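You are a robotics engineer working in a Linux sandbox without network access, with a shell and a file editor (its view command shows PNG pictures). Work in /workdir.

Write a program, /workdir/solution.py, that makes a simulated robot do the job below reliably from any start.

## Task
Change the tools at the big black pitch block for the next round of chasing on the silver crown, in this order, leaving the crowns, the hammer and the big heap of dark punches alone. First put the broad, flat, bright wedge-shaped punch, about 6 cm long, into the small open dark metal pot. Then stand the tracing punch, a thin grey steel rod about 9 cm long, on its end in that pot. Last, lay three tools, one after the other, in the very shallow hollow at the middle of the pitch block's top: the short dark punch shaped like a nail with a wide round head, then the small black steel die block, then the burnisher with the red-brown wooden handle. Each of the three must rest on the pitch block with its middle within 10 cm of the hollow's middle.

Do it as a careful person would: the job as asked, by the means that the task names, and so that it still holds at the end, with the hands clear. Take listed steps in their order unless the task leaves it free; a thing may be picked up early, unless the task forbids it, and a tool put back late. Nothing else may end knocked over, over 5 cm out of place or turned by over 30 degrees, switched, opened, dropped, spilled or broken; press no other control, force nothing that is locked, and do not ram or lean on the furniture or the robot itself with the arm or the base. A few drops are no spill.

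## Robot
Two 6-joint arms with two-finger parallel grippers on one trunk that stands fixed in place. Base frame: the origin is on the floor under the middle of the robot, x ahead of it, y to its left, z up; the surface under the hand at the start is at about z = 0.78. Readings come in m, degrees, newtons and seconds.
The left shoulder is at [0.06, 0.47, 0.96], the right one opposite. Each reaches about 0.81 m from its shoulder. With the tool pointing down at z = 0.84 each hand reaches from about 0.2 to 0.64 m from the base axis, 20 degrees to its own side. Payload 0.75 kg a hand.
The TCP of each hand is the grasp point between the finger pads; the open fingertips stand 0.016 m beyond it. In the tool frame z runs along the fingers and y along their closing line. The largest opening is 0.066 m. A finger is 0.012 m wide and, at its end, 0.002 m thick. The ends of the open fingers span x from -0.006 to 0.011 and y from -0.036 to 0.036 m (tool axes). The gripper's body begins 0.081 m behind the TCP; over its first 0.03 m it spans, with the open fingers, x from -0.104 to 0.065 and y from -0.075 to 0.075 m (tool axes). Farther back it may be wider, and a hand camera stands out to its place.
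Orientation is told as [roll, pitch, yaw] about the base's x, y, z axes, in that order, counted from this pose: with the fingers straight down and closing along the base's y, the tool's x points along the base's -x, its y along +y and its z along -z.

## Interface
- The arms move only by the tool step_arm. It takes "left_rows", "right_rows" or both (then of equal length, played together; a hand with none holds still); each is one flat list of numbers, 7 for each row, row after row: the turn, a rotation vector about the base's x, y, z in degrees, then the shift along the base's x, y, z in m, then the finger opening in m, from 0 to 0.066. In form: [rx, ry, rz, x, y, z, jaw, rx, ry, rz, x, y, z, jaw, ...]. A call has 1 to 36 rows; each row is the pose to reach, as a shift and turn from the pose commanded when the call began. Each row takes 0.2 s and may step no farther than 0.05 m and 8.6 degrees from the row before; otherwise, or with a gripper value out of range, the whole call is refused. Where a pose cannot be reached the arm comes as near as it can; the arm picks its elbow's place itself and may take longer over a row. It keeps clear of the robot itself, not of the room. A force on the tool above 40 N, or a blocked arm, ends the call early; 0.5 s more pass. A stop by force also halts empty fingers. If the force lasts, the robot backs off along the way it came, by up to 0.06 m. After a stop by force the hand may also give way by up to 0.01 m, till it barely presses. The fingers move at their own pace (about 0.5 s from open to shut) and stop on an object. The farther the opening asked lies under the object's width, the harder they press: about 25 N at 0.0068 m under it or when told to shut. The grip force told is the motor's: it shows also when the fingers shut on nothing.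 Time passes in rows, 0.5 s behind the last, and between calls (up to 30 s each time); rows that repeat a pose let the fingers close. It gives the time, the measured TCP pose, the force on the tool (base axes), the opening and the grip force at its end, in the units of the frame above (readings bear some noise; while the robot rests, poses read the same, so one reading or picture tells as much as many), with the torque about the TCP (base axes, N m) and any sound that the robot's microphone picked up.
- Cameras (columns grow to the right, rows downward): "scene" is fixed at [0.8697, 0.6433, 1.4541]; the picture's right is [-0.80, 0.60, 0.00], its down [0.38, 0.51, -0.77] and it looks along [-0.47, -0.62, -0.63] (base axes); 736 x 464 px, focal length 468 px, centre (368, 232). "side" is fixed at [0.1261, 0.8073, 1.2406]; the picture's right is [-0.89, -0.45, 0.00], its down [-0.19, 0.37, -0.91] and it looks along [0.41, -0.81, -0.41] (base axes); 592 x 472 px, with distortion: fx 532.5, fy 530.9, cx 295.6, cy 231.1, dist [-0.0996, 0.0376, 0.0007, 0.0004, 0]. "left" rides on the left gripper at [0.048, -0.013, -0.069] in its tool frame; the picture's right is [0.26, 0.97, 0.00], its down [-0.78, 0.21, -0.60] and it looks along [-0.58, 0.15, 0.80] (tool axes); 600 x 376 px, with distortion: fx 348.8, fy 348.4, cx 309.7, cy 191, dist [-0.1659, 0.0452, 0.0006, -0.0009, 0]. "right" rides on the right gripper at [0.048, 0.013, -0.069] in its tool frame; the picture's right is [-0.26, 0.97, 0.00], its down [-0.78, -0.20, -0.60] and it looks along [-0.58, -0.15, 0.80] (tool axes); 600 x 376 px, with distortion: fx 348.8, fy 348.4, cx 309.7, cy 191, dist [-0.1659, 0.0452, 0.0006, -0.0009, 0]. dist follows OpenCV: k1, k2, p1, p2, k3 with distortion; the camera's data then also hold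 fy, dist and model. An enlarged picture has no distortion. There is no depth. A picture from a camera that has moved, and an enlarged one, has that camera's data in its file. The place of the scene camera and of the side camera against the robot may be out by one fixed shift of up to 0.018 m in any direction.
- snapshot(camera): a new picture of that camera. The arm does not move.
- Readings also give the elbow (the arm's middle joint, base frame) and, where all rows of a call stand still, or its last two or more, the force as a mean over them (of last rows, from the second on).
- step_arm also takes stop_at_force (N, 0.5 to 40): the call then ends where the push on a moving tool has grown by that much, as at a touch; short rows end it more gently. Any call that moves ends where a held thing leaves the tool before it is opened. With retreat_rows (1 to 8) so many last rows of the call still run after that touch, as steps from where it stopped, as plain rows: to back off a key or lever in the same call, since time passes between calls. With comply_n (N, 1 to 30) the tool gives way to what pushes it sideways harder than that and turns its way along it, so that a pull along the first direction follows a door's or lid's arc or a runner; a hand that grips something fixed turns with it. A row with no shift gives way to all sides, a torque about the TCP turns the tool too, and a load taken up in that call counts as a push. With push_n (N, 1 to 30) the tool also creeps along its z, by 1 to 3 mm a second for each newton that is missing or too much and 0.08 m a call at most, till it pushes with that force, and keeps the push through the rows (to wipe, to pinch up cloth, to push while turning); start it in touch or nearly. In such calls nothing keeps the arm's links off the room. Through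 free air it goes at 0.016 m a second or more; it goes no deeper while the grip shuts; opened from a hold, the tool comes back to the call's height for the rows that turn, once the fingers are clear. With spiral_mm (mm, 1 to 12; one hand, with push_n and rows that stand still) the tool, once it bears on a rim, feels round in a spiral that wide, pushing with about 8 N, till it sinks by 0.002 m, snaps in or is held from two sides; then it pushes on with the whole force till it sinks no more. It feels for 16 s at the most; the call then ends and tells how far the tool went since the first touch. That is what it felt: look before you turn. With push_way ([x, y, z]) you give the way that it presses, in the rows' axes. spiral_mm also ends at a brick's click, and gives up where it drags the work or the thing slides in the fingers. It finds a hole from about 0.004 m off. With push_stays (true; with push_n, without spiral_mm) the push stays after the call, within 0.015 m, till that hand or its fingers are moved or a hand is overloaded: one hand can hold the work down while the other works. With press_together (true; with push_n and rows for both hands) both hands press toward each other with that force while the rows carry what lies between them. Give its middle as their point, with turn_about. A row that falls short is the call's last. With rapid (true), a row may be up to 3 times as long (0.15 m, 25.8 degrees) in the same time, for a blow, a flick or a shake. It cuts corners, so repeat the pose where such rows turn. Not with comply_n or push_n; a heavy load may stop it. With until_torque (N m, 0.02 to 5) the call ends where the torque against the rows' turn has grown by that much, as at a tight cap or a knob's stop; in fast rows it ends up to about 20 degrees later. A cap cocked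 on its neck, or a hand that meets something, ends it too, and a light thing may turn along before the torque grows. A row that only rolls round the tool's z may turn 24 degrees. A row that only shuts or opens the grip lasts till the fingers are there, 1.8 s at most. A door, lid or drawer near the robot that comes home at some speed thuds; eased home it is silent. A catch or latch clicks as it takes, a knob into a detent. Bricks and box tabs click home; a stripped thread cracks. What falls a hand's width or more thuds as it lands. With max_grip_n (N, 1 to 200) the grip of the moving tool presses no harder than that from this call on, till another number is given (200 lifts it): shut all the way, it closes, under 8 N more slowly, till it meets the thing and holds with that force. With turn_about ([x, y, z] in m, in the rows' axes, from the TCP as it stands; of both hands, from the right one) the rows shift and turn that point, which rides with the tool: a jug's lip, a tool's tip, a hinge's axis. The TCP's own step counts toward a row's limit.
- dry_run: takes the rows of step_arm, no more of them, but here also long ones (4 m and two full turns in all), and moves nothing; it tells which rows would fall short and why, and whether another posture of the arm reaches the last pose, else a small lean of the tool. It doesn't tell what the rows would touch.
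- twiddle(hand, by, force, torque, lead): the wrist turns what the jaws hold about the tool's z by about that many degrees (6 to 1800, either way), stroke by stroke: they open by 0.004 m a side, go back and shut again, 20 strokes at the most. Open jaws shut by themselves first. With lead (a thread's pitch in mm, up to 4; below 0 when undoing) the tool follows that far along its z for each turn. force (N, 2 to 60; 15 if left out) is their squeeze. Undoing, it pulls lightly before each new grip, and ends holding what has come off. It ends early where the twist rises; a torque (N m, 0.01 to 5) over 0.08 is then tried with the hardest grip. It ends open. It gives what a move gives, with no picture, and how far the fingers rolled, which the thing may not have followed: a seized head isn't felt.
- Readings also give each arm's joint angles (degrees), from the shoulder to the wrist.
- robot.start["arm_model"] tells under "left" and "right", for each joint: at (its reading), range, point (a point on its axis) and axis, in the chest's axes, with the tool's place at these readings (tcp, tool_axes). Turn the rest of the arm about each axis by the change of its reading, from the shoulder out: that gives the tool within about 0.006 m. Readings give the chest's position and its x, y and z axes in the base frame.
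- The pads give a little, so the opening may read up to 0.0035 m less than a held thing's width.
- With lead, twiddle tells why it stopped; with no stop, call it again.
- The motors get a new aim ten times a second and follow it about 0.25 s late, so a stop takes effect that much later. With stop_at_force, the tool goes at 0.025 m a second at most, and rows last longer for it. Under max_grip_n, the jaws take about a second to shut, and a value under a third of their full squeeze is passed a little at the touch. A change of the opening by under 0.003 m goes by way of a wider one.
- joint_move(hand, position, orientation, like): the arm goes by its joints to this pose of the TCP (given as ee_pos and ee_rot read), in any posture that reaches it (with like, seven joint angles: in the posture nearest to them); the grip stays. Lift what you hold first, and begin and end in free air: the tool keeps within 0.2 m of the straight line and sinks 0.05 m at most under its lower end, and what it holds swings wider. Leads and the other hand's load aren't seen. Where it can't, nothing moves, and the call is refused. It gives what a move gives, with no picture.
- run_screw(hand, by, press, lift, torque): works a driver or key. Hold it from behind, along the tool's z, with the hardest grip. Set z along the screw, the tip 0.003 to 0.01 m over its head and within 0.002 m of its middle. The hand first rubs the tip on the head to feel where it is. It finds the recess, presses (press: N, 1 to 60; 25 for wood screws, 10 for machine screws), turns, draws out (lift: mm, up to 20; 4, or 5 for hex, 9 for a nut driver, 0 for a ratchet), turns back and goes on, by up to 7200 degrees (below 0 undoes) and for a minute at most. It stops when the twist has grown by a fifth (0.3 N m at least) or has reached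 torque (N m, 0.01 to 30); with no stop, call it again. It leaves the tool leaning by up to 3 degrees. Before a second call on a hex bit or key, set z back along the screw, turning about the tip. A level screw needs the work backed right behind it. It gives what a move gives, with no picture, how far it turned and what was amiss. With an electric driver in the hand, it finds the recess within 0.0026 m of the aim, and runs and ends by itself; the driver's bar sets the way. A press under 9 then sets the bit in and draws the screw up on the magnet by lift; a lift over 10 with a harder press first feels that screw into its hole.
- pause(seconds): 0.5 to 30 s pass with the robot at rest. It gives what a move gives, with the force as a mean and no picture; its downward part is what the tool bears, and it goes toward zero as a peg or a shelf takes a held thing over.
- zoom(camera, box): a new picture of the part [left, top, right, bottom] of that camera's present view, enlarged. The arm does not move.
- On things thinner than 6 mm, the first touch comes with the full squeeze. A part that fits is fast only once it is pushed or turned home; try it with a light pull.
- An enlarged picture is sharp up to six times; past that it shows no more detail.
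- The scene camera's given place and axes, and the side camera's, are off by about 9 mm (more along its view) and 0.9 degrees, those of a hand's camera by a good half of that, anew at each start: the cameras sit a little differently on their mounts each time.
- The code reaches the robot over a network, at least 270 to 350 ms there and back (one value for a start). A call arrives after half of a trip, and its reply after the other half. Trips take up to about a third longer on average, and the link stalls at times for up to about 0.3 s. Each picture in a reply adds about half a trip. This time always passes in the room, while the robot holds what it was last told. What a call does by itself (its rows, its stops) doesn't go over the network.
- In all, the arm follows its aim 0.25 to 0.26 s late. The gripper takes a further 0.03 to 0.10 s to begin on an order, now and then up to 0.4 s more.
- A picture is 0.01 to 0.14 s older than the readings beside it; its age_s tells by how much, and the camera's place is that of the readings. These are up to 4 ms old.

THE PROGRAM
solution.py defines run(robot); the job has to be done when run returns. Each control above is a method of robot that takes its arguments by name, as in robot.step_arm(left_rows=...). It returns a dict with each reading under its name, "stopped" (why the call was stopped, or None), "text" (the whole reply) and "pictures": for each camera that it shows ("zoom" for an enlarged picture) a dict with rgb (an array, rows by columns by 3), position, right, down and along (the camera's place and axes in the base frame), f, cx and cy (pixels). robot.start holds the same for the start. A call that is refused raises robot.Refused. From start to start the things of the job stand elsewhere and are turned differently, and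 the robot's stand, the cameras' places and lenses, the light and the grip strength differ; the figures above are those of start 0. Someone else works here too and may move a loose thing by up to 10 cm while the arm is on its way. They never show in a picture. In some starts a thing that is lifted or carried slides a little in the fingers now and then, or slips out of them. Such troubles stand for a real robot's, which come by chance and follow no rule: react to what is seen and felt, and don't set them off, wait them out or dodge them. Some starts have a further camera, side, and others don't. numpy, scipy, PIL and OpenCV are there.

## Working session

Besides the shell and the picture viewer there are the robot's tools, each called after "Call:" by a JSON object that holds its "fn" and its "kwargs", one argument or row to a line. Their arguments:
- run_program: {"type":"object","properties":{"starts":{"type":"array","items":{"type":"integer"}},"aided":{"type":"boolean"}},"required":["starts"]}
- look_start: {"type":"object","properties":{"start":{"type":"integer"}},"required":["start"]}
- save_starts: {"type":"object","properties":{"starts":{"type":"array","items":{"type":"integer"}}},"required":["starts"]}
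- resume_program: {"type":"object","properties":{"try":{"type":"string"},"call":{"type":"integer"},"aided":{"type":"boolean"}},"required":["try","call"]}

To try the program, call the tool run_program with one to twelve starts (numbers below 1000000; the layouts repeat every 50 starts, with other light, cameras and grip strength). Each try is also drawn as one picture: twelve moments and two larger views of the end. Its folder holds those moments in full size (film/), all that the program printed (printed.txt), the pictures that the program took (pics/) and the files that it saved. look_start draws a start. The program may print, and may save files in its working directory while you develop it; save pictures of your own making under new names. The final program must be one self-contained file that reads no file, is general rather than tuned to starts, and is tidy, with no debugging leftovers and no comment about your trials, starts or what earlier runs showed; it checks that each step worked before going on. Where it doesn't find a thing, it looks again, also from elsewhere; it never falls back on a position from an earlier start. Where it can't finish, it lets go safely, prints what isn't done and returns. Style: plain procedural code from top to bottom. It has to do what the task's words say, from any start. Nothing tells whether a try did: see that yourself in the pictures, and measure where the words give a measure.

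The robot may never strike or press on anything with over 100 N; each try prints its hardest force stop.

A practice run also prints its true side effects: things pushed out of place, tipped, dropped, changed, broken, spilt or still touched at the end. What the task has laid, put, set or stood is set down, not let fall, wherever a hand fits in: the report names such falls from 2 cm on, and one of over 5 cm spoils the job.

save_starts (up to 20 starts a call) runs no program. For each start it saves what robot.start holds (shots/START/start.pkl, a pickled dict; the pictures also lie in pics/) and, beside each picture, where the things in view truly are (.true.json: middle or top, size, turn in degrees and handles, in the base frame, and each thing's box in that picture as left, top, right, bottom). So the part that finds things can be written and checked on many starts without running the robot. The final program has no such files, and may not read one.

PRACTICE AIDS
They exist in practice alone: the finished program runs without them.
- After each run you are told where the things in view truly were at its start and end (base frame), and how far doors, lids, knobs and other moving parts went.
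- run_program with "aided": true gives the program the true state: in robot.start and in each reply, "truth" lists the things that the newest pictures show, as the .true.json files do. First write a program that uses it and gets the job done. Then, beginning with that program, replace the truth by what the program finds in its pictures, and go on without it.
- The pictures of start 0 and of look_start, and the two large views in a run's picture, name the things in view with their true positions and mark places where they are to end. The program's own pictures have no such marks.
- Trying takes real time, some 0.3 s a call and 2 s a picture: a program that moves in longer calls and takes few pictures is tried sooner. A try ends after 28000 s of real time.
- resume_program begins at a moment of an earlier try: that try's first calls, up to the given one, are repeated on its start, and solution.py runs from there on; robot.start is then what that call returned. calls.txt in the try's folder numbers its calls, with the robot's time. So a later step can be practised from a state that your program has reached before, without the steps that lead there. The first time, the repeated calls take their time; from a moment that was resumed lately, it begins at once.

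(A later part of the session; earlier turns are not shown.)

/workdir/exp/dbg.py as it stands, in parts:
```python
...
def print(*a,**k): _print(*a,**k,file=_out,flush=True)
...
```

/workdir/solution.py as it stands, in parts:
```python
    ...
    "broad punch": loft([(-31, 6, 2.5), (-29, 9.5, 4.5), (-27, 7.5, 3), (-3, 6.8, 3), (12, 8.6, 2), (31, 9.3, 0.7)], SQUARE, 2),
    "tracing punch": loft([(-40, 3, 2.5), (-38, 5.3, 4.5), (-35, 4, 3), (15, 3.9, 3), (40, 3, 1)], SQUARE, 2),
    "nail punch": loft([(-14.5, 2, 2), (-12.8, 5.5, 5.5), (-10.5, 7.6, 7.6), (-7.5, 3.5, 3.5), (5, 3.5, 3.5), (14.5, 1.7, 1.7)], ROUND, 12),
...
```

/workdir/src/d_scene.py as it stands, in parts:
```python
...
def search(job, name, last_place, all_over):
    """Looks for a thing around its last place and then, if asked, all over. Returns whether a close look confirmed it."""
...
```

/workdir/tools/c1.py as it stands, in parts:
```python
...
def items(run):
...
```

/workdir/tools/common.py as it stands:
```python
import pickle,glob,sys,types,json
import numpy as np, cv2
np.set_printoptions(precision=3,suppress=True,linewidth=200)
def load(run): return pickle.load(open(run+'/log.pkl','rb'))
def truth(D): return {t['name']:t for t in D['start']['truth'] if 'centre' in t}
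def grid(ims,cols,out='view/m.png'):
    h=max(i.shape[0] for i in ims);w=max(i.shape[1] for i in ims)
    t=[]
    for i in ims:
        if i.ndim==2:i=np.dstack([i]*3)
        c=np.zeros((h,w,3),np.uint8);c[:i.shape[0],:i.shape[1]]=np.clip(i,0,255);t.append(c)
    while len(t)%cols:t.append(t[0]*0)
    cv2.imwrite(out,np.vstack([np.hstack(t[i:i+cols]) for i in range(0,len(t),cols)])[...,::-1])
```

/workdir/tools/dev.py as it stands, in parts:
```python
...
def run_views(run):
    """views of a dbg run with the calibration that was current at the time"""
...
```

```bash
cd /workdir && cat runs/021_start102/trace.txt | cut -c1-260; ls runs/021_start102 runs/021_start102/film; cat tools/t6.py tools/rodsteps.py tools/potviews.py
```

```text
# 42 t   86 survey -> None 
      burnisher [ 484.2 -559.4  787.4 -123.9] sc 0.92 0.91 0.90 | true [ 488. -557.  788.] y-123 t3 #42
      pot [751.6 309.9 835.   97.9] sc 0.80 0.72 | true [752. 311. 807.] y152 t0 #42
      nail punch [ 428.3  356.8  784.9 -110.9] sc 0.88 0.87 0.82 | true [428. 357. 785.] y-106 t12 #42
      die block [ 517.4 -512.1  788.3   57.2] sc 0.71 0.71 0.63 | true [353. 272. 788.] y26 t0 #42
      broad punch [479.5  29.3 853.7 -89. ] sc 0.85 0.79 0.70 | true [480.  30. 854.] y-90 t2 #42
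      tracing punch [438.3 -88.6 853.8 -89.5] sc 0.77 0.77 0.73 | true [440. -90. 854.] y-90 t2 #42
      block [553.3 -31.6   0.   -1. ] specks 16 errors [-0.3 -0.  -0.1  0.7  0.2 -2.1  0.   0.2 -0.1  0.2 -0.  -0.1] [ 1.1 -0.2 -0.3 -3.4  1.1  2.6 -0.1 -0.2  0.1 -0.1  0.   0.6] (cpu 57.5)
# 42 t   86 plan_pick -> obj broad punch left cost 1.5 tilt 30 head -89 y.z 0.00 x.z -0.50 (cpu 0.1)
# 44 t  120 see -> True broad punch [479.   29.8 853.9 -90.3] sc 0.79 0.70 0.88 | true [480.  30. 854.] y-90 t2 #44 (cpu 0.7)
# 44 t  120 plan_pick -> obj broad punch left cost 1.5 tilt 30 head -90 y.z 0.00 x.z -0.50 (cpu 0.1)
# 46 t  127  lies_still -> True broad punch [479.   29.8 853.9 -90.3] sc 0.79 0.70 0.88 | true [480.  30. 854.] y-90 t2 #46 (cpu 0.2)
# 56 t  140  feel_down -> True aim [479.1  55.1 868. ] miss [-0.2 -0.7  1.4] tilt 30 head -90 y.z 0.00 x.z -0.50 (cpu 0.0)
   INHAND broad punch #58 [-14.3   0.7  26.4] believed [-13.4   0.   25.8] w 15.2 
# 58 t  144 grasp -> True broad punch w 15.2 held [478.4  32.2 890.1] y-90 t1 | true [479.  31. 890.] y-92 t3 #58 (cpu 0.3)
# 59 t  149  carry -> True aim [647.9 308.6 946. ] miss [-0.3 -0.2 -0.9] w 15.2 held [657.7 308.3 917.9] y-179 t78 | true [657. 309. 916.] y173 t79 #59 (cpu 0.0)
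# 60 t  149  see -> True pot [752.2 309.7 835.   47.8] sc 0.80 0.72 0.68 | true [752. 311. 807.] y152 t0 #60 (cpu 0.5)
# 61 t  152  carry -> True aim [745.4 309.7 909.8] miss [-2.4 -0.3 -3.7] w 15.2 held [752.9 309.4 878.7] y-180 t77 | true [752. 311. 876.] y172 t79 #61 (cpu 0.0)
# 71 t  163  feel_down -> True aim [755.4 309.7 841.8] miss [ 1.7 -0.7  2.2] tilt 48 head 0 y.z -0.00 x.z 0.74 held [767.5 308.8 816.9] y-178 t79 | true [767. 310. 815.] y175 t80 #71 (cpu 0.0)
   INHAND broad punch #72 [-9.6  0.1 30.5] believed [-13.4   0.   25.8] w 26.5 SLID
# 73 t  167  let_go -> None  (cpu 0.0)
# 75 t  169  see -> True pot [752.3 309.6 835.   43.9] sc 0.72 0.68 0.68 | true [752. 311. 807.] y153 t0 #75 (cpu 0.5)
True True
# 77 t  172  see -> True pot [752.2 309.1 835.   45.2] sc 0.68 0.68 0.74 | true [752. 311. 807.] y153 t0 #77 (cpu 0.4)
True True
# 77 t  172 put_in_pot -> True  (cpu 1.4)
# 77 t  172 plan_pick -> obj tracing punch left cost 1.0 tilt 42 head -90 y.z 0.00 x.z -0.67 (cpu 0.1)
# 79 t  177 see -> True tracing punch [439.4 -90.9 853.7 -90.5] sc 0.77 0.73 0.80 | true [440. -90. 854.] y-90 t2 #79 (cpu 0.5)
# 79 t  177 plan_pick -> obj tracing punch left cost 1.0 tilt 42 head -90 y.z 0.00 x.z -0.67 (cpu 0.1)
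# 81 t  183  lies_still -> True tracing punch [439.4 -90.9 853.7 -90.5] sc 0.77 0.73 0.80 | true [440. -90. 854.] y-90 t2 #81 (cpu 0.4)
# 91 t  196  feel_down -> True aim [439.7 -54.2 867.1] miss [-0.3 -0.7  3.5] tilt 42 head -90 y.z 0.00 x.z -0.67 (cpu 0.0)
   INHAND tracing punch #93 [-15.6  -0.5  36.1] believed [-15.2  -0.   36.8] w 9.2 
# 93 t  200 grasp -> True tracing punch w 9.2 held [438.4 -90.1 890.2] y-91 t1 | true [438. -90. 891.] y-92 t3 #93 (cpu 0.4)
# 94 t  205  carry -> True aim [643.8 289.6 939. ] miss [-0.1 -1.5 -1.1] w 9.2 held [662.7 291.2 903. ] y5 t86 | true [660. 291. 902.] y23 t95 #94 (cpu 0.0)
# 95 t  205  see -> True pot [752.6 310.3 835.   78.4] sc 0.68 0.74 0.64 | true [752. 311. 807.] y153 t0 #95 (cpu 0.8)
# 96 t  208  carry -> True aim [716.6 304.  926.6] miss [-1.3  1.1 -4. ] w 9.2 held [734.  308.4 887.6] y10 t87 | true [732. 309. 887.] y28 t95 #96 (cpu 0.0)
#107 t  221  feel_down -> True aim [706.7 302.2 858.6] miss [-0.3 -1.3 -0.9] tilt 52 head 10 y.z 0.00 x.z 0.78 held [725.4 304.1 822.8] y12 t86 | true [727. 305. 823.] y19 t102 #107 (cpu 0.0)
   INHAND tracing punch #108 [-10.3  -2.1  49.9] believed [-15.2  -0.   36.8] w 28.2 SLID
#109 t  225  let_go -> None  (cpu 0.0)
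#111 t  227  see -> True pot [751.1 309.8 834.1  43.6] sc 0.74 0.64 0.65 | true [749. 310. 807.] y152 t0 #111 (cpu 0.7)
True False
#113 t  230  see -> True pot [749.9 309.1 834.6 169.4] sc 0.64 0.65 0.76 | true [749. 310. 807.] y152 t0 #113 (cpu 0.7)
True True
#113 t  230 put_in_pot -> True  (cpu 2.4)
#113 t  230 plan_pick -> obj nail punch left cost 1.3 tilt 36 head -111 y.z 0.00 x.z -0.59 (cpu 0.5)
#115 t  234 see -> True nail punch [ 427.8  356.5  785.1 -107.4] sc 0.87 0.82 0.77 | true [428. 357. 785.] y-106 t12 #115 (cpu 0.5)
#115 t  234 plan_pick -> obj nail punch left cost 1.3 tilt 36 head -107 y.z 0.00 x.z -0.59 (cpu 0.5)
#117 t  240  lies_still -> True nail punch [ 427.8  356.5  785.1 -107.4] sc 0.87 0.82 0.77 | true [428. 357. 785.] y-106 t12 #117 (cpu 0.1)
#125 t  250  feel_down -> True aim [429.2 361.  797.2] miss [-0.7  0.8  2.4] tilt 36 head -107 y.z 0.00 x.z -0.59 (cpu 0.0)
   INHAND nail punch #127 [ 4.8  0.6 13.9] believed [ 4.3 -0.  14.9] w 11.8 
#127 t  254 grasp -> True nail punch w 11.8 held [426.1 357.2 822.5] y-108 t-0 | true [427. 358. 823.] y-108 t13 #127 (cpu 0.2)
#128 t  259  carry -> True aim [519.6 -27.3 912.8] miss [-0.2  0.1 -3.1] w 11.8 held [523.1 -30.9 895.1] y-45 t0 | true [523. -31. 895.] y-45 t13 #128 (cpu 0.0)
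#142 t  275  feel_down -> True aim [519.6 -27.3 862.8] miss [ 1.5 -1.8  2.9] tilt 36 head -45 y.z -0.00 x.z -0.59 held [525.  -33.  851.3] y-45 t-1 | true [525. -33. 851.] y-46 t12 #142 (cpu 0.0)
   INHAND nail punch #143 [ 3.2  1.6 21.2] believed [ 4.3 -0.  14.9] w 23.0 SLID
#144 t  280  let_go -> None  (cpu 0.0)
#146 t  284  see -> True nail punch [529.5 -33.2 848.9 -55.2] sc 0.86 | true [530. -34. 847.] y-55 t46 #146 (cpu 0.8)
#146 t  284 lay_in_hollow -> True  (cpu 0.9)
#146 t  284 plan_pick -> None ERR AttributeError("'NoneType' object has no attribute 'arm'") (cpu 0.0)
#149 t  294 see -> True die block [ 518.2 -512.3  788.2   57.7] sc 0.71 0.63 0.66 | true [353. 272. 788.] y26 t0 #149 (cpu 0.7)
#149 t  294 plan_pick -> None ERR AttributeError("'NoneType' object has no attribute 'arm'") (cpu 0.0)
Not done: die block, burnisher
FINAL pot | true [749. 310. 807.] y152 t0 #150 ; broad | true [769. 309. 814.] y178 t75 #150 ; traci | true [737. 308. 817.] y9 t125 #150 ; nail  | true [530. -34. 847.] y-55 t46 #150 ; die b | true [353. 272. 788.] y26 t0 #150 ; burni | true [ 488. -557.  788
END clock 299.3 calls 150 cpu 68
runs/021_start102:
calls.txt
film
film.png
log.pkl
pics
printed.txt
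solution.py
trace.txt

runs/021_start102/film:
00_0s.png
01_26s.png
02_39s.png
03_56s.png
04_81s.png
05_121s.png
06_149s.png
07_167s.png
08_198s.png
09_234s.png
10_261s.png
11_299s.png
exec(open('tools/dev.py').read())
np.set_printoptions(precision=0)
def truejob(s):
    d=pickle.load(open(f'shots/{s}/start.pkl','rb'));rb=Fake(d)
    T={t['name']:t for f in glob.glob(f'shots/{s}/pics/*.true.json') for t in json.load(open(f))['things'] if 'centre' in t}
    hol=[t for t in json.load(open(f'shots/{s}/pics/000_scene.true.json'))['things'] if t['name']=='pitch block hollow'][0]['top']
    job=SimpleNamespace(arms=[make_arm(rb,'left'),make_arm(rb,'right')],block=np.r_[hol[:2],0,0],things={},records=[],potted={},lost_at={})
    job.specks=np.array(hol)+[[-.011,.033+d,0] for d in(-.006,0,.006)]
    for n in SHAPES:
        t=T[NAMES[n]];job.things[n]=SimpleNamespace(name=n,pose=np.r_[t['centre'],t['yaw']])
    job.things['pot'].pose[2]=.835
    return job
def desc(a): z=a[:,2];return '%4.0f/%2.0f/%s s%2.0f'%(np.degrees(np.arctan2(z[1],z[0])),np.degrees(np.arccos(-z[2])),'U' if a[2,0]>0 else 'D',np.degrees(np.arcsin(abs(a[2,1]))))
def dry(job,verbose=True):
    out=[]
    for name,(pp,_) in STEPS.items():
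        t=time.time();p=plan_pick(job,name,pp);t=time.time()-t
        if not p: out.append('%s NONE'%name[:4]);job.things.pop(name);continue
        th=job.things.pop(name);pos=grip_pose(th,p.axes,GRIPS[name][1]);h=hold_of(th,pos,p.axes);put=pp(job,p.arm,h)
        s='%s %s %.1f+%.1f %s>%s'%(name[:4],p.arm.name[0],p.cost-put.cost,put.cost,desc(p.axes),desc(put.axes))
        if pp is plan_standing: job.potted[name]=SimpleNamespace(way=put.way,points=carried(put.pos,put.axes,held_points(h))-job.things['pot'].pose[:3]);s+=' w%d'%put.way
        else:
            m=put.pos+put.axes@h.pos;w=put.axes@h.axes[:,0];job.things[name]=SimpleNamespace(name=name,pose=np.r_[m,np.degrees(np.arctan2(w[1],w[0]))]);s+=str((m-job.block[:3])[:2]*1000)
        out.append(s+(' %.0fs'%t if t>3 else ''))
    return out
if __name__=='__main__':
    for s in map(int,sys.argv[1:]): print(s,' | '.join(dry(truejob(s))))
import sys,re;sys.path.insert(0,'tools')
from common import *
# the rod's lean, its place against the pot and the pot's shift, call by call, from entry to release
for run in sys.argv[1:]:
    D=load(run);L=open(run+'/trace.txt').read()
    ends=[int(m) for m in re.findall(r'# *(\d+) t *\d+ put_in_pot',L)]
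    if len(ends)<2: print(run,'no rod');continue
    n1=ends[1];n0=max(int(m) for m in re.findall(r'# *(\d+) t *\d+ +carry',L) if int(m)<n1);p0=None;out=[];last=None
    for l in D['log']:
        if l['kind']=='step_arm' and n0<=l['n']<=n1:
            T={t['name']:t for t in l['r'].get('truth') or [] if 'centre' in t}
            if 'tracing punch' in T and 'punch pot' in T:
                r,p=T['tracing punch'],np.array(T['punch pot']['centre']);p0=p if p0 is None else p0
                s='%.0f/r%.0f/z%.0f/p%.0f%s'%(r['tilt']-90,np.linalg.norm((r['centre']-p)[:2])*1000,r['centre'][2]*1000-824,np.linalg.norm(p-p0)*1000,'T%d'%T['punch pot']['tilt'] if T['punch pot'].get('tilt') else '')
                if s!=last: out.append(s)
                last=s
    print(run[-3:],' '.join(out))
import sys,re;sys.path.insert(0,'tools')
from dev import *
ims=[]
for run in sys.argv[1:]:
    V,block,D=run_views(run)
    ns=[int(m) for m in re.findall(r'# *(\d+) t *\d+ put_in_pot',open('runs/'+run+'/trace.txt').read())]
    for n in ns:
        n=max(k for k in V if k<=n);v=V[n];c=np.r_[v.truth['punch pot']['centre'][:2],.835]
        p=project(v,c).astype(int);im=cv2.warpAffine(v.rgb,np.array([[1.2,0,130-1.2*p[0]],[0,1.2,130-1.2*p[1]]]),(260,260))
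        im=255*(np.clip(im,0,255)/255)**.7
        t=v.truth.get('tracing punch',{})
        cv2.putText(im,'%s %d'%(run[-2:],n),(3,14),0,.45,(255,0,0),1);ims.append(im)
grid(ims,5)
```

```bash
cd /workdir && python tools/rodsteps.py runs/021_* runs/020_* | cut -c1-400
```

```text
101 13/r13/z63/p0 13/r23/z18/p0 13/r25/z8/p0 13/r25/z7/p0 13/r24/z5/p0 13/r24/z3/p0 13/r24/z0/p0 13/r23/z-1/p1 14/r23/z-1/p1 14/r22/z-1/p1 19/r21/z-2/p1
102 5/r20/z63/p0 9/r27/z21/p0 10/r26/z13/p0 10/r25/z10/p1 10/r25/z8/p1 10/r25/z6/p1 10/r24/z1/p3 10/r23/z0/p3 11/r23/z-1/p3 11/r22/z-1/p3 12/r23/z-1/p3 35/r12/z-7/p3
103 6/r21/z62/p0 10/r27/z19/p0 12/r26/z12/p0 13/r25/z9/p1 13/r25/z6/p2 13/r24/z2/p2 13/r25/z1/p2 14/r23/z0/p3 14/r22/z-1/p3 14/r23/z-1/p3 15/r22/z-1/p3 16/r22/z-1/p3
104 5/r18/z62/p0 6/r26/z20/p1 6/r26/z12/p1 6/r25/z9/p2 6/r26/z6/p2 6/r25/z2/p3 6/r25/z0/p3 6/r24/z0/p3 7/r25/z0/p3
105 6/r20/z61/p0 6/r26/z17/p1 6/r25/z8/p2 6/r25/z7/p2 6/r26/z4/p2 6/r25/z2/p3 6/r25/z0/p3
106 4/r20/z63/p0 5/r27/z18/p2 5/r25/z9/p4 5/r26/z7/p4 5/r26/z5/p4 5/r26/z2/p4 5/r25/z0/p4 6/r25/z0/p4
107 5/r17/z62/p0 5/r27/z19/p0 5/r26/z12/p1 5/r26/z8/p1 5/r26/z5/p2 5/r26/z3/p2 5/r26/z0/p2 6/r25/z0/p2 6/r24/z0/p2 7/r24/z0/p2
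108 5/r19/z63/p0 5/r26/z17/p1 5/r26/z9/p1 5/r25/z6/p2 5/r26/z4/p2 5/r25/z2/p3 5/r25/z0/p3 6/r25/z0/p3
109 5/r19/z61/p0 8/r27/z18/p0 9/r26/z10/p1 9/r26/z9/p1 9/r25/z4/p2 9/r25/z2/p2 9/r25/z1/p2 9/r24/z0/p2 9/r23/z0/p2 10/r23/z-1/p2 11/r23/z-1/p2
110 9/r15/z58/p0 9/r25/z16/p0 9/r25/z7/p0 8/r25/z4/p0 9/r23/z3/p0 9/r23/z0/p0 9/r22/z-1/p0 10/r22/z-1/p0 12/r23/z-1/p0
100 5/r20/z65/p0 9/r27/z20/p0 10/r27/z13/p0 10/r27/z10/p0 10/r26/z7/p1 10/r26/z5/p2 10/r26/z3/p1 10/r24/z0/p3 10/r24/z-1/p3 10/r23/z-1/p3 11/r23/z-1/p3 12/r23/z-1/p3
```

```bash
cd /workdir && cat > tools/surv.py <<'EOF'
import sys;sys.path.insert(0,'tools')
from dev import *
V,block,D=run_views(sys.argv[1]);ns=list(map(int,sys.argv[2:]))
ims=[]
for n in (ns or sorted(V)[:18]):
    v=V[n];im=np.ascontiguousarray(np.clip(v.rgb,0,255).astype(np.uint8));cv2.putText(im,'%d %s'%(n,v.arm.name),(3,20),0,.7,(255,0,0),2);ims.append(im)
print(sorted(V))
grid(ims,3)
EOF
python tools/surv.py 021_start102; cat tools/common.py | head -40
```

```text
[5, 7, 9, 11, 14, 16, 18, 20, 22, 25, 27, 29, 31, 34, 36, 38, 40, 42, 44, 46, 60, 75, 77, 79, 81, 95, 111, 113, 115, 117, 146, 149]
import pickle,glob,sys,types,json
import numpy as np, cv2
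np.set_printoptions(precision=3,suppress=True,linewidth=200)
def load(run): return pickle.load(open(run+'/log.pkl','rb'))
def truth(D): return {t['name']:t for t in D['start']['truth'] if 'centre' in t}
def grid(ims,cols,out='view/m.png'):
    h=max(i.shape[0] for i in ims);w=max(i.shape[1] for i in ims)
    t=[]
    for i in ims:
        if i.ndim==2:i=np.dstack([i]*3)
        c=np.zeros((h,w,3),np.uint8);c[:i.shape[0],:i.shape[1]]=np.clip(i,0,255);t.append(c)
    while len(t)%cols:t.append(t[0]*0)
    cv2.imwrite(out,np.vstack([np.hstack(t[i:i+cols]) for i in range(0,len(t),cols)])[...,::-1])
```

View /workdir/view/m.png

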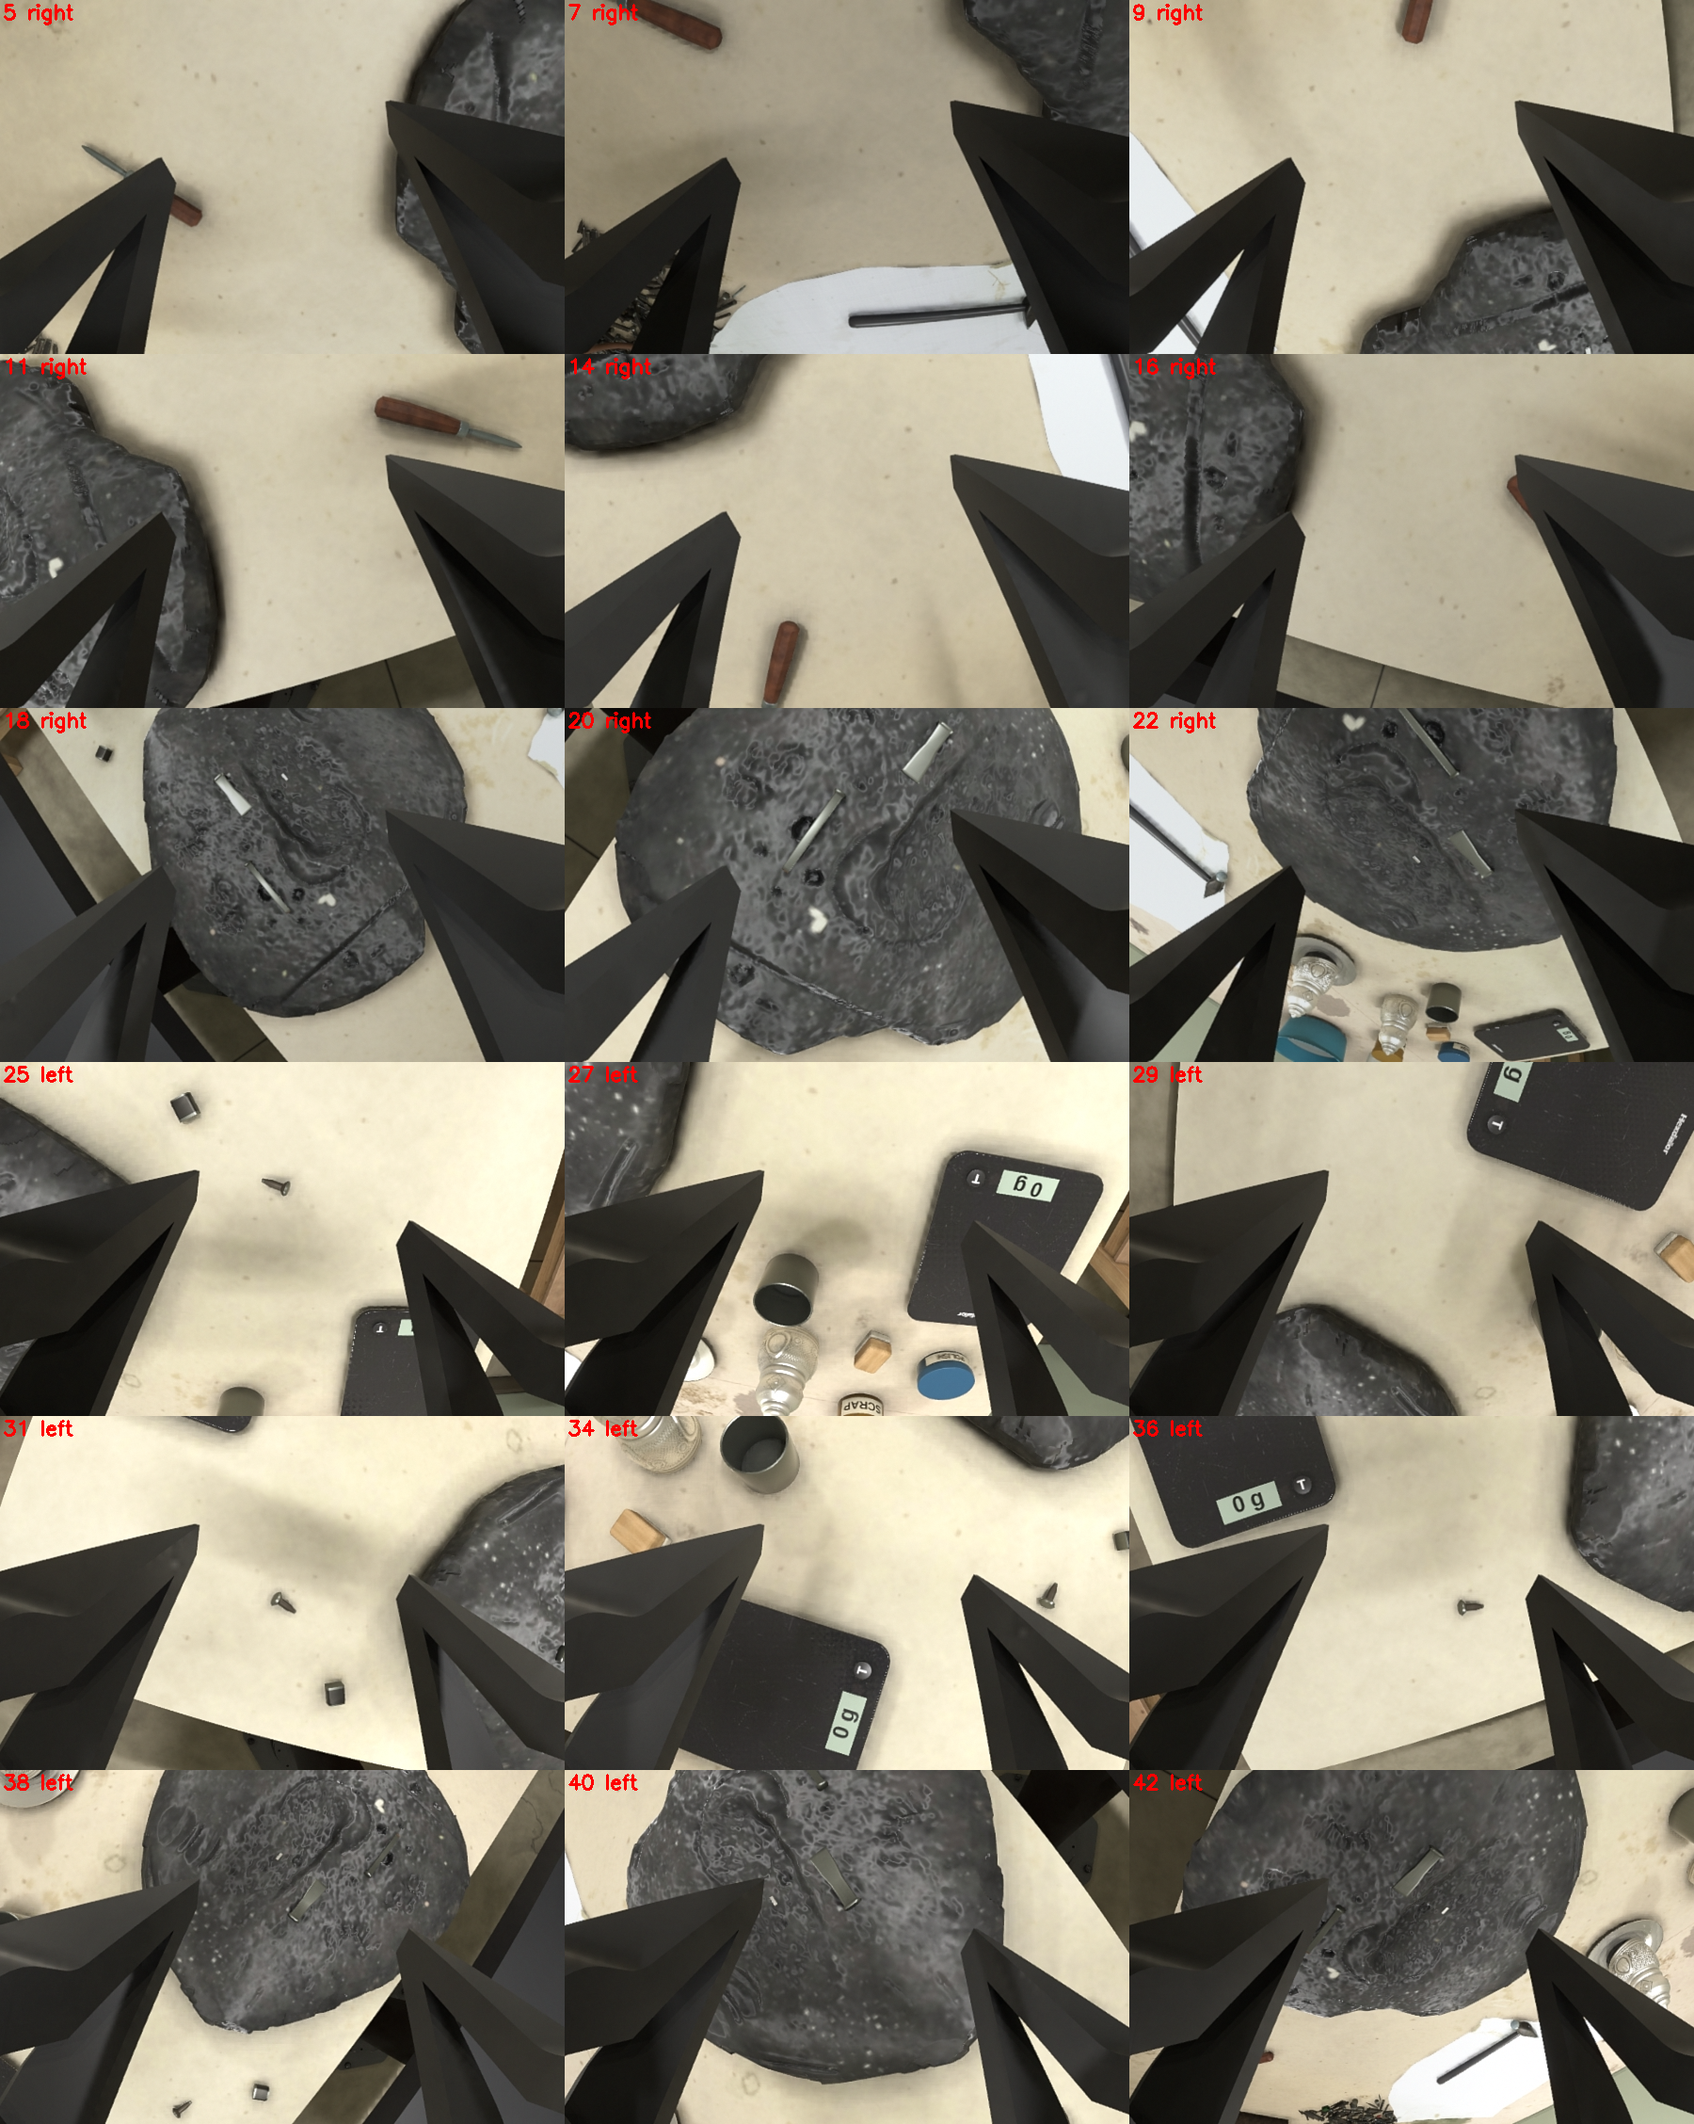

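```bash
cd /workdir && for r in runs/02[01]_*; do echo -n "${r: -3} "; grep -h "grasp -> True tracing" $r/trace.txt | sed 's/.*tracing punch //; s/#.*//' | tr '\n' ' '; grep -h "INHAND tracing" $r/trace.txt | head -1 | sed 's/.*punch #[0-9]* //' | tr '\n' ' '; grep -h "feel_down" $r/trace.txt | sed -n 4p | sed 's/.*aim//; s/y\.z.*held/ /; s/#.*//'; done; echo; for r in runs/02[01]_*; do echo -n "${r: -3} "; grep -h "see -> True pot" $r/trace.txt | sed -n 4p | sed 's/.*pot//; s/#.*//'; done; python tools/rodsteps.py runs/018_* runs/019_* | cut -c1-250
```

```text
100 w 9.5 held [442.2 -37.9 890.9] y-90 t1 | true [439. -40. 890.] y-92 t2  [-16.2  -3.1  39. ] believed [-15.2  -0.   36.9] w 9.5   [559.3 438.3 858.7] miss [1.2 1.4 0.1] tilt 52 head -50   [573.3 424.5 824. ] y-55 t86 | true [571. 422. 823.] y-49 t101 
101 w 9.5 held [445.7 -39.1 892.4] y-89 t1 | true [441. -39. 889.] y-92 t6  [-13.4  -4.7  39.3] believed [-15.8  -0.   36.9] w 9.5   [608.  403.6 859.3] miss [-0.   3.1 -1.3] tilt 52 head -50   [620.3 392.  822.8] y-54 t86 | true [621. 388. 822.] y-52 t109 
102 w 9.2 held [438.4 -90.1 890.2] y-91 t1 | true [438. -90. 891.] y-92 t3  [-15.6  -0.5  36.1] believed [-15.2  -0.   36.8] w 9.2   [706.7 302.2 858.6] miss [-0.3 -1.3 -0.9] tilt 52 head 10   [725.4 304.1 822.8] y12 t86 | true [727. 305. 823.] y19 t102 
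103 w 9.7 held [434.1 -88.8 890.7] y-90 t1 | true [438. -90. 890.] y-91 t4  [-14.    4.   38.6] believed [-13.6  -0.   37.3] w 9.7   [655.  354.6 857.7] miss [0.7 1.1 0.2] tilt 52 head -60   [666.4 337.5 824.3] y-62 t85 | true [672. 335. 823.] y-59 t105 
104 w 9.3 held [441.  -86.2 891.5] y-90 t1 | true [439. -89. 892.] y-94 t3  [-17.   -2.   36.2] believed [-14.5   0.   34.7] w 9.3   [671.9 326.5 856.9] miss [1.4 1.6 2. ] tilt 51 head -50   [685.1 314.2 826. ] y-53 t86 | true [687. 315. 824.] y-27 t97 
105 w 9.5 held [391.  -39.  892.9] y-90 t0 | true [389. -39. 892.] y-93 t3  [-15.6  -2.   36.5] believed [-16.2   0.   35.8] w 9.5   [550.9 484.7 858.5] miss [4.6 1.1 3.5] tilt 52 head -70   [562.2 468.7 827.4] y-64 t86 | true [561. 472. 824.] y-68 t96 
106 w 9.4 held [437.6 -85.6 892.5] y-90 t1 | true [438. -89. 892.] y-92 t2  [-17.7   0.4  39.5] believed [-15.5   0.   36.9] w 9.4   [638.2 394.2 858.8] miss [1.5 1.  2.4] tilt 52 head -60   [649.5 378.4 826.3] y-65 t86 | true [653. 378. 824.] y-45 t96 
107 w 9.7 held [438.7  12.  889.6] y-90 t1 | true [438.  11. 890.] y-93 t2  [-17.4  -0.7  36.4] believed [-16.4  -0.   36. ] w 9.7   [720.4 418.4 859.3] miss [-0.5  2.   2.4] tilt 52 head -30   [735.6 411.4 826.4] y-33 t86 | true [738. 412. 824.] y-29 t97 
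108 w 9.3 held [440.5 -36.2 889.9] y-89 t1 | true [438. -39. 889.] y-92 t3  [-16.8  -2.5  37.4] believed [-15.4   0.   34.9] w 9.3   [526.3 400.2 857.6] miss [1.6 0.1 3.5] tilt 52 head -80   [531.2 382.4 827.5] y-80 t86 | true [532. 382. 824.] y-68 t96 
109 w 9.2 held [490.5 -87.7 891.8] y-90 t1 | true [491. -89. 891.] y-95 t3  [-13.2   0.5  39.2] believed [-13.   -0.   37.7] w 9.2   [691.3 366.  859.5] miss [ 0.8 -2.1  1.8] tilt 45 head 20   [708.9 369.9 825.7] y22 t86 | true [713. 373. 823.] y42 t100 
110 w 9.5 held [439.8 -38.1 892.4] y-89 t1 | true [439. -40. 892.] y-92 t3  [-17.8  -0.8  36.7] believed [-16.8   0.   35.2] w 9.5   [678.  373.6 859. ] miss [2.7 2.4 5.4] tilt 52 head -40   [694.1 365.1 829.4] y-40 t86 | true [698. 362. 823.] y-40 t100 

100  [590.7 400.9 835.1  34.3] sc 0.74 0.75 0.77 | true [586. 401. 807.] y0 t0 
101  [637.9 368.1 835.3  23.3] sc 0.75 0.76 0.65 | true [633. 370. 807.] y-151 t0 
102  [752.6 310.3 835.   78.4] sc 0.68 0.74 0.64 | true [752. 311. 807.] y153 t0 
103  [679.  313.1 835.2  34.2] sc 0.72 0.79 0.78 | true [684. 313. 807.] y-24 t0 
104  [701.  291.9 835.2  13.5] sc 0.75 0.77 0.73 | true [701. 291. 807.] y27 t0 
105  [566.4 442.1 834.9 144.3] sc 0.66 0.75 0.70 | true [565. 444. 807.] y-139 t0 
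106  [661.4 354.  835.   84.1] sc 0.73 0.78 0.72 | true [665. 351. 807.] y-88 t0 
107  [759.7 395.8 835.3  22.2] sc 0.76 0.79 0.72 | true [760. 397. 807.] y105 t0 
108  [534.1 355.8 835.1 111.2] sc 0.64 0.75 0.66 | true [534. 354. 807.] y-63 t0 
109  [733.4 381.3 835.   81.9] sc 0.68 0.84 0.71 | true [737. 381. 807.] y176 t0 
110  [712.  345.1 835.2  17.2] sc 0.75 0.80 0.71 | true [712. 345. 807.] y-26 t0 
t60 5/r26/z57/p0 5/r25/z9/p0 5/r26/z6/p0 5/r26/z3/p0 5/r26/z0/p0 5/r25/z0/p0 6/r25/z0/p0
t61 7/r22/z54/p0 8/r22/z4/p0 8/r22/z2/p0 8/r21/z0/p0 8/r20/z0/p0 37/r11/z-7/p0
t62 5/r25/z59/p0 5/r26/z9/p0 5/r26/z7/p0 5/r25/z6/p0 5/r25/z2/p1 5/r24/z0/p1 5/r23/z0/p1 7/r24/z0/p1
t63 6/r27/z59/p0 6/r26/z11/p0 6/r26/z9/p0 6/r26/z6/p0 6/r26/z4/p0 6/r25/z1/p1 6/r25/z0/p1 6/r24/z0/p1 7/r25/z0/p1
t64 5/r24/z58/p0 5/r23/z10/p0 5/r24/z7/p0 5/r24/z4/p0 5/r24/z2/p0 6/r25/z0/p0 5/r25/z0/p0 6/r24/z0/p0
t65 6/r26/z61/p0 6/r24/z12/p0 6/r24/z10/p0 6/r24/z8/p0 6/r25/z4/p0 6/r24/z3/p0 6/r24/z1/p1 6/r25/z0/p0 7/r24/z0/p0 8/r25/z0/p0
t66 5/r26/z59/p0 5/r26/z9/p0 5/r26/z7/p0 5/r26/z5/p0 5/r26/z0/p0 5/r25/z0/p0 5/r26/z0/p0 6/r26/z0/p0
t67 -2/r27/z59/p0 -2/r26/z7/p0 -2/r26/z4/p0 -2/r26/z2/p0 -2/r26/z0/p0 -3/r26/z0/p1T1 -3/r25/z0/p1T1 -3/r26/z0/p0
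t68 6/r26/z56/p0 6/r26/z9/p0 6/r26/z6/p0 6/r24/z3/p1 6/r24/z1/p1 6/r25/z0/p1 6/r24/z0/p1 7/r25/z0/p1
t69 5/r26/z62/p0 6/r26/z12/p0 6/r26/z9/p0 5/r25/z6/p1 6/r25/z4/p1 5/r25/z0/p1 6/r25/z0/p1 5/r25/z0/p1 6/r25/z0/p1Traceback (most recent call last):
  File "/workdir/tools/rodsteps.py", line 5, in <module>
    D=load(run);L=open(run+'/trace.txt').read()
  File "/workdir/tools/common.py", line 4, in load
    def load(run): return pickle.load(open(run+'/log.pkl','rb'))
                                      ~~~~^^^^^^^^^^^^^^^^^^^^^
FileNotFoundError: [Errno 2] No such file or directory: 'runs/019_*/log.pkl'
```

```bash
cd /workdir && grep -h "see -> \|lies_still -> " runs/01[7-9]_*/trace.txt runs/02*/trace.txt | python -c "
import sys,re,collections
D=collections.defaultdict(list)
for l in sys.stdin:
    m=re.search(r'see -> True ([a-z ]+) \[([^\]]*)\] sc ([\d. ]+)\| true \[([^\]]*)\]',l)
    if m:
        p=list(map(float,m[2].split()));t=list(map(float,m[4].split()));sc=float(m[3].split()[-1])
        e=((p[0]-t[0])**2+(p[1]-t[1])**2)**.5
        D[m[1],'block' if p[2]>840 else 'bench',e<8].append(sc)
    elif 'see -> False' in l: print(l[:200].rstrip())
for k,v in sorted(D.items()): print(k,len(v),sorted(v)[:8],sorted(v)[len(v)//2])
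"
```

```text
# 76 t  174 see -> False tracing punch [437.9  11.4 854.9 -89.4] sc 0.83 0.79 0.78 | true [440.  10. 854.] y-90 t2 #76 (cpu 0.8)
# 93 t  200  see -> False pot [684.7 384.3 835.1  51.7] sc 0.75 0.73 0.62 | true [690. 382. 807.] y-146 t0 #93 (cpu 0.6)
#209 t  397  see -> False burnisher [564.3  11.8 863.   30. ] sc  | true [563.  10. 862.] y31 t8 #209 (cpu 0.6)
# 93 t  206  see -> False pot [511.3 371.3 834.8  30.9] sc 0.80 0.62 0.68 | true [507. 374. 807.] y-8 t0 #93 (cpu 0.5)
# 60 t  151  see -> False pot [787.4 407.7 835.  116.7] sc 0.81 | true [782. 407. 807.] y-51 t0 #60 (cpu 0.4)
('broad punch', 'block', True) 37 [0.79, 0.83, 0.84, 0.84, 0.85, 0.86, 0.86, 0.86] 0.88
('burnisher', 'bench', False) 9 [0.79, 0.8, 0.8, 0.8, 0.8, 0.8, 0.81, 0.81] 0.8
('burnisher', 'bench', True) 33 [0.87, 0.88, 0.88, 0.89, 0.89, 0.89, 0.89, 0.89] 0.9
('burnisher', 'block', False) 3 [0.86, 0.91, 0.93] 0.91
('burnisher', 'block', True) 14 [0.75, 0.85, 0.89, 0.89, 0.89, 0.9, 0.91, 0.92] 0.92
('die block', 'bench', False) 3 [0.66, 0.8, 0.93] 0.8
('die block', 'bench', True) 26 [0.75, 0.79, 0.79, 0.79, 0.81, 0.81, 0.82, 0.82] 0.85
('die block', 'block', True) 19 [0.72, 0.84, 0.84, 0.84, 0.84, 0.85, 0.85, 0.86] 0.87
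('nail punch', 'bench', False) 2 [0.77, 0.87] 0.87
('nail punch', 'bench', True) 31 [0.71, 0.72, 0.73, 0.75, 0.76, 0.76, 0.77, 0.77] 0.81
('nail punch', 'block', False) 1 [0.87] 0.87
('nail punch', 'block', True) 19 [0.84, 0.84, 0.85, 0.85, 0.86, 0.86, 0.86, 0.86] 0.87
('pot', 'bench', False) 2 [0.62, 0.68] 0.68
('pot', 'bench', True) 89 [0.61, 0.62, 0.63, 0.64, 0.64, 0.64, 0.64, 0.64] 0.73
('tracing punch', 'block', False) 1 [0.8] 0.8
('tracing punch', 'block', True) 34 [0.76, 0.78, 0.79, 0.79, 0.79, 0.8, 0.8, 0.8] 0.86
```

```bash
cd /workdir && ls runs | tr '\n' ' '; echo; for r in runs/01[0-9]_*; do w=$(grep -h "grasp -> True tracing" $r/trace.txt 2>/dev/null | sed 's/.*tracing punch //; s/ held.*//' | tr '\n' ' '); [ -n "$w" ] && echo -n "$r $w $(grep -o '"tracing punch": ([-0-9., ]*)' $r/solution.py | tr '\n' ' ' | sed 's/"tracing punch"://g') " && python tools/rodsteps.py $r | cut -c4-200; done
```

```text
002_start0 003_start0 003_start3 003_start4 004_start0 004_start1 004_start12 004_start2 004_start7 004_start9 005_start19 006_start0 006_start1 006_start2 006_start7 007_start7 008_start7 009_start0 010_start13 010_start16 010_start18 010_start3 010_start4 010_start5 010_start52 010_start9 011_start0 012_start0 012_start1 013_start2 013_start3 013_start4 013_start5 013_start6 013_start7 013_start8 013_start9 014_start2 014_start9 015_start2 015_start9 016_start0 016_start2 016_start9 017_start2 017_start7 017_start9 018_start60 018_start61 018_start62 018_start63 018_start64 018_start65 018_start66 018_start67 018_start68 018_start69 020_start100 021_start101 021_start102 021_start103 021_start104 021_start105 021_start106 021_start107 021_start108 021_start109 021_start110 
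runs/013_start2 w 7.8   (-0.028, 0.026, 0.028)  (0.016, 9)   10/r23/z15/p0 11/r23/z13/p0 11/r23/z9/p0 11/r22/z5/p0 11/r22/z7/p0 11/r24/z0/p0 11/r22/z-1/p0 11/r21/z-1/p0 12/r21/z-1/p0 46/r3/z-12/p0
runs/013_start3 w 9.5   (-0.028, 0.026, 0.028)  (0.016, 9)   11/r22/z11/p0 12/r21/z13/p0 11/r21/z8/p0 12/r22/z7/p0 11/r23/z4/p0 11/r23/z-1/p0 12/r22/z-1/p0 12/r21/z-1/p0 16/r22/z-1/p0
runs/013_start4 w 9.2   (-0.028, 0.026, 0.028)  (0.016, 9)   10/r22/z16/p0 10/r22/z13/p0 9/r22/z8/p0 10/r23/z7/p0 10/r23/z3/p0 10/r21/z0/p0 10/r21/z-1/p0 11/r21/z-1/p0 12/r21/z-1/p0 16/r22/z-1/p0
runs/013_start5 w 9.7   (-0.028, 0.026, 0.028)  (0.016, 9)   18/r13/z-5/p0 0/r12/z-7/p0
runs/013_start6 w 9.8   (-0.028, 0.026, 0.028)  (0.016, 9)   8/r25/z12/p0 8/r24/z9/p0 8/r25/z6/p0 8/r25/z5/p0 8/r25/z1/p0 8/r24/z0/p0 8/r23/z0/p0 9/r24/z-1/p0 10/r23/z-1/p0 10/r24/z-1/p0
runs/013_start7 w 9.2   (-0.028, 0.026, 0.028)  (0.016, 9)   11/r23/z15/p0 11/r21/z16/p0 11/r23/z11/p0 11/r24/z4/p0 11/r24/z1/p0 11/r23/z-1/p0 11/r22/z-1/p0 12/r21/z-1/p0 13/r21/z-1/p0 14/r21/z-1/p0 46/r4/z-12/p0
runs/013_start8 w 9.5   (-0.028, 0.026, 0.028)  (0.016, 9)   -8/r22/z12/p0 -8/r23/z10/p0 -8/r23/z5/p0 -8/r22/z3/p0 -8/r21/z2/p0 -8/r22/z0/p0 -9/r23/z-1/p0 -10/r23/z-1/p0 -12/r24/z-1/p0
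runs/013_start9 w 9.6   (-0.028, 0.026, 0.028)  (0.016, 9)   10/r21/z15/p0 10/r23/z10/p0 10/r21/z8/p0 10/r21/z7/p0 10/r22/z-1/p0 11/r21/z-1/p0 11/r20/z-1/p0 12/r19/z-1/p0 46/r1/z-12/p0
runs/014_start2 w 9.2   (-0.028, 0.026, 0.028)  (0.016, 9)  s/014_start2 no rod
runs/014_start9 w 9.4   (-0.028, 0.026, 0.028)  (0.016, 9)  s/014_start9 no rod
runs/015_start2 w 6.2   (-0.028, 0.026, 0.028)  (0.016, 9)  s/015_start2 no rod
runs/015_start9 w 9.4   (-0.028, 0.026, 0.028)  (0.016, 9)  s/015_start9 no rod
runs/016_start0 w 6.9   (-0.028, 0.026, 0.028)  (0.016, 9)  s/016_start0 no rod
runs/016_start2 w 9.6   (-0.028, 0.026, 0.028)  (0.016, 9)  s/016_start2 no rod
runs/016_start9 w 9.4   (-0.028, 0.026, 0.028)  (0.016, 9)  s/016_start9 no rod
runs/017_start2 w 8.2   (-0.028, 0.026, 0.028)  (0.016, 9)  s/017_start2 no rod
runs/017_start9 w 9.5   (-0.028, 0.026, 0.028)  (0.016, 9)  s/017_start9 no rod
runs/018_start60 w 9.5   (-8, 18, -10)  (-0.028, 0.026, 0.028)  (0.021, 6)   5/r26/z57/p0 5/r25/z9/p0 5/r26/z6/p0 5/r26/z3/p0 5/r26/z0/p0 5/r25/z0/p0 6/r25/z0/p0
runs/018_start61 w 9.3   (-8, 18, -10)  (-0.028, 0.026, 0.028)  (0.021, 6)   7/r22/z54/p0 8/r22/z4/p0 8/r22/z2/p0 8/r21/z0/p0 8/r20/z0/p0 37/r11/z-7/p0
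runs/018_start62 w 9.4   (-8, 18, -10)  (-0.028, 0.026, 0.028)  (0.021, 6)   5/r25/z59/p0 5/r26/z9/p0 5/r26/z7/p0 5/r25/z6/p0 5/r25/z2/p1 5/r24/z0/p1 5/r23/z0/p1 7/r24/z0/p1
runs/018_start63 w 9.7   (-8, 18, -10)  (-0.028, 0.026, 0.028)  (0.021, 6)   6/r27/z59/p0 6/r26/z11/p0 6/r26/z9/p0 6/r26/z6/p0 6/r26/z4/p0 6/r25/z1/p1 6/r25/z0/p1 6/r24/z0/p1 7/r25/z0/p1
runs/018_start64 w 9.2   (-8, 18, -10)  (-0.028, 0.026, 0.028)  (0.021, 6)   5/r24/z58/p0 5/r23/z10/p0 5/r24/z7/p0 5/r24/z4/p0 5/r24/z2/p0 6/r25/z0/p0 5/r25/z0/p0 6/r24/z0/p0
runs/018_start65 w 9.4   (-8, 18, -10)  (-0.028, 0.026, 0.028)  (0.021, 6)   6/r26/z61/p0 6/r24/z12/p0 6/r24/z10/p0 6/r24/z8/p0 6/r25/z4/p0 6/r24/z3/p0 6/r24/z1/p1 6/r25/z0/p0 7/r24/z0/p0 8/r25/z0/p0
runs/018_start66 w 9.5   (-8, 18, -10)  (-0.028, 0.026, 0.028)  (0.021, 6)   5/r26/z59/p0 5/r26/z9/p0 5/r26/z7/p0 5/r26/z5/p0 5/r26/z0/p0 5/r25/z0/p0 5/r26/z0/p0 6/r26/z0/p0
runs/018_start67 w 9.2   (-8, 18, -10)  (-0.028, 0.026, 0.028)  (0.021, 6)   -2/r27/z59/p0 -2/r26/z7/p0 -2/r26/z4/p0 -2/r26/z2/p0 -2/r26/z0/p0 -3/r26/z0/p1T1 -3/r25/z0/p1T1 -3/r26/z0/p0
runs/018_start68 w 9.5   (-8, 18, -10)  (-0.028, 0.026, 0.028)  (0.021, 6)   6/r26/z56/p0 6/r26/z9/p0 6/r26/z6/p0 6/r24/z3/p1 6/r24/z1/p1 6/r25/z0/p1 6/r24/z0/p1 7/r25/z0/p1
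runs/018_start69 w 9.3   (-8, 18, -10)  (-0.028, 0.026, 0.028)  (0.021, 6)   5/r26/z62/p0 6/r26/z12/p0 6/r26/z9/p0 5/r25/z6/p1 6/r25/z4/p1 5/r25/z0/p1 6/r25/z0/p1 5/r25/z0/p1 6/r25/z0/p1
```

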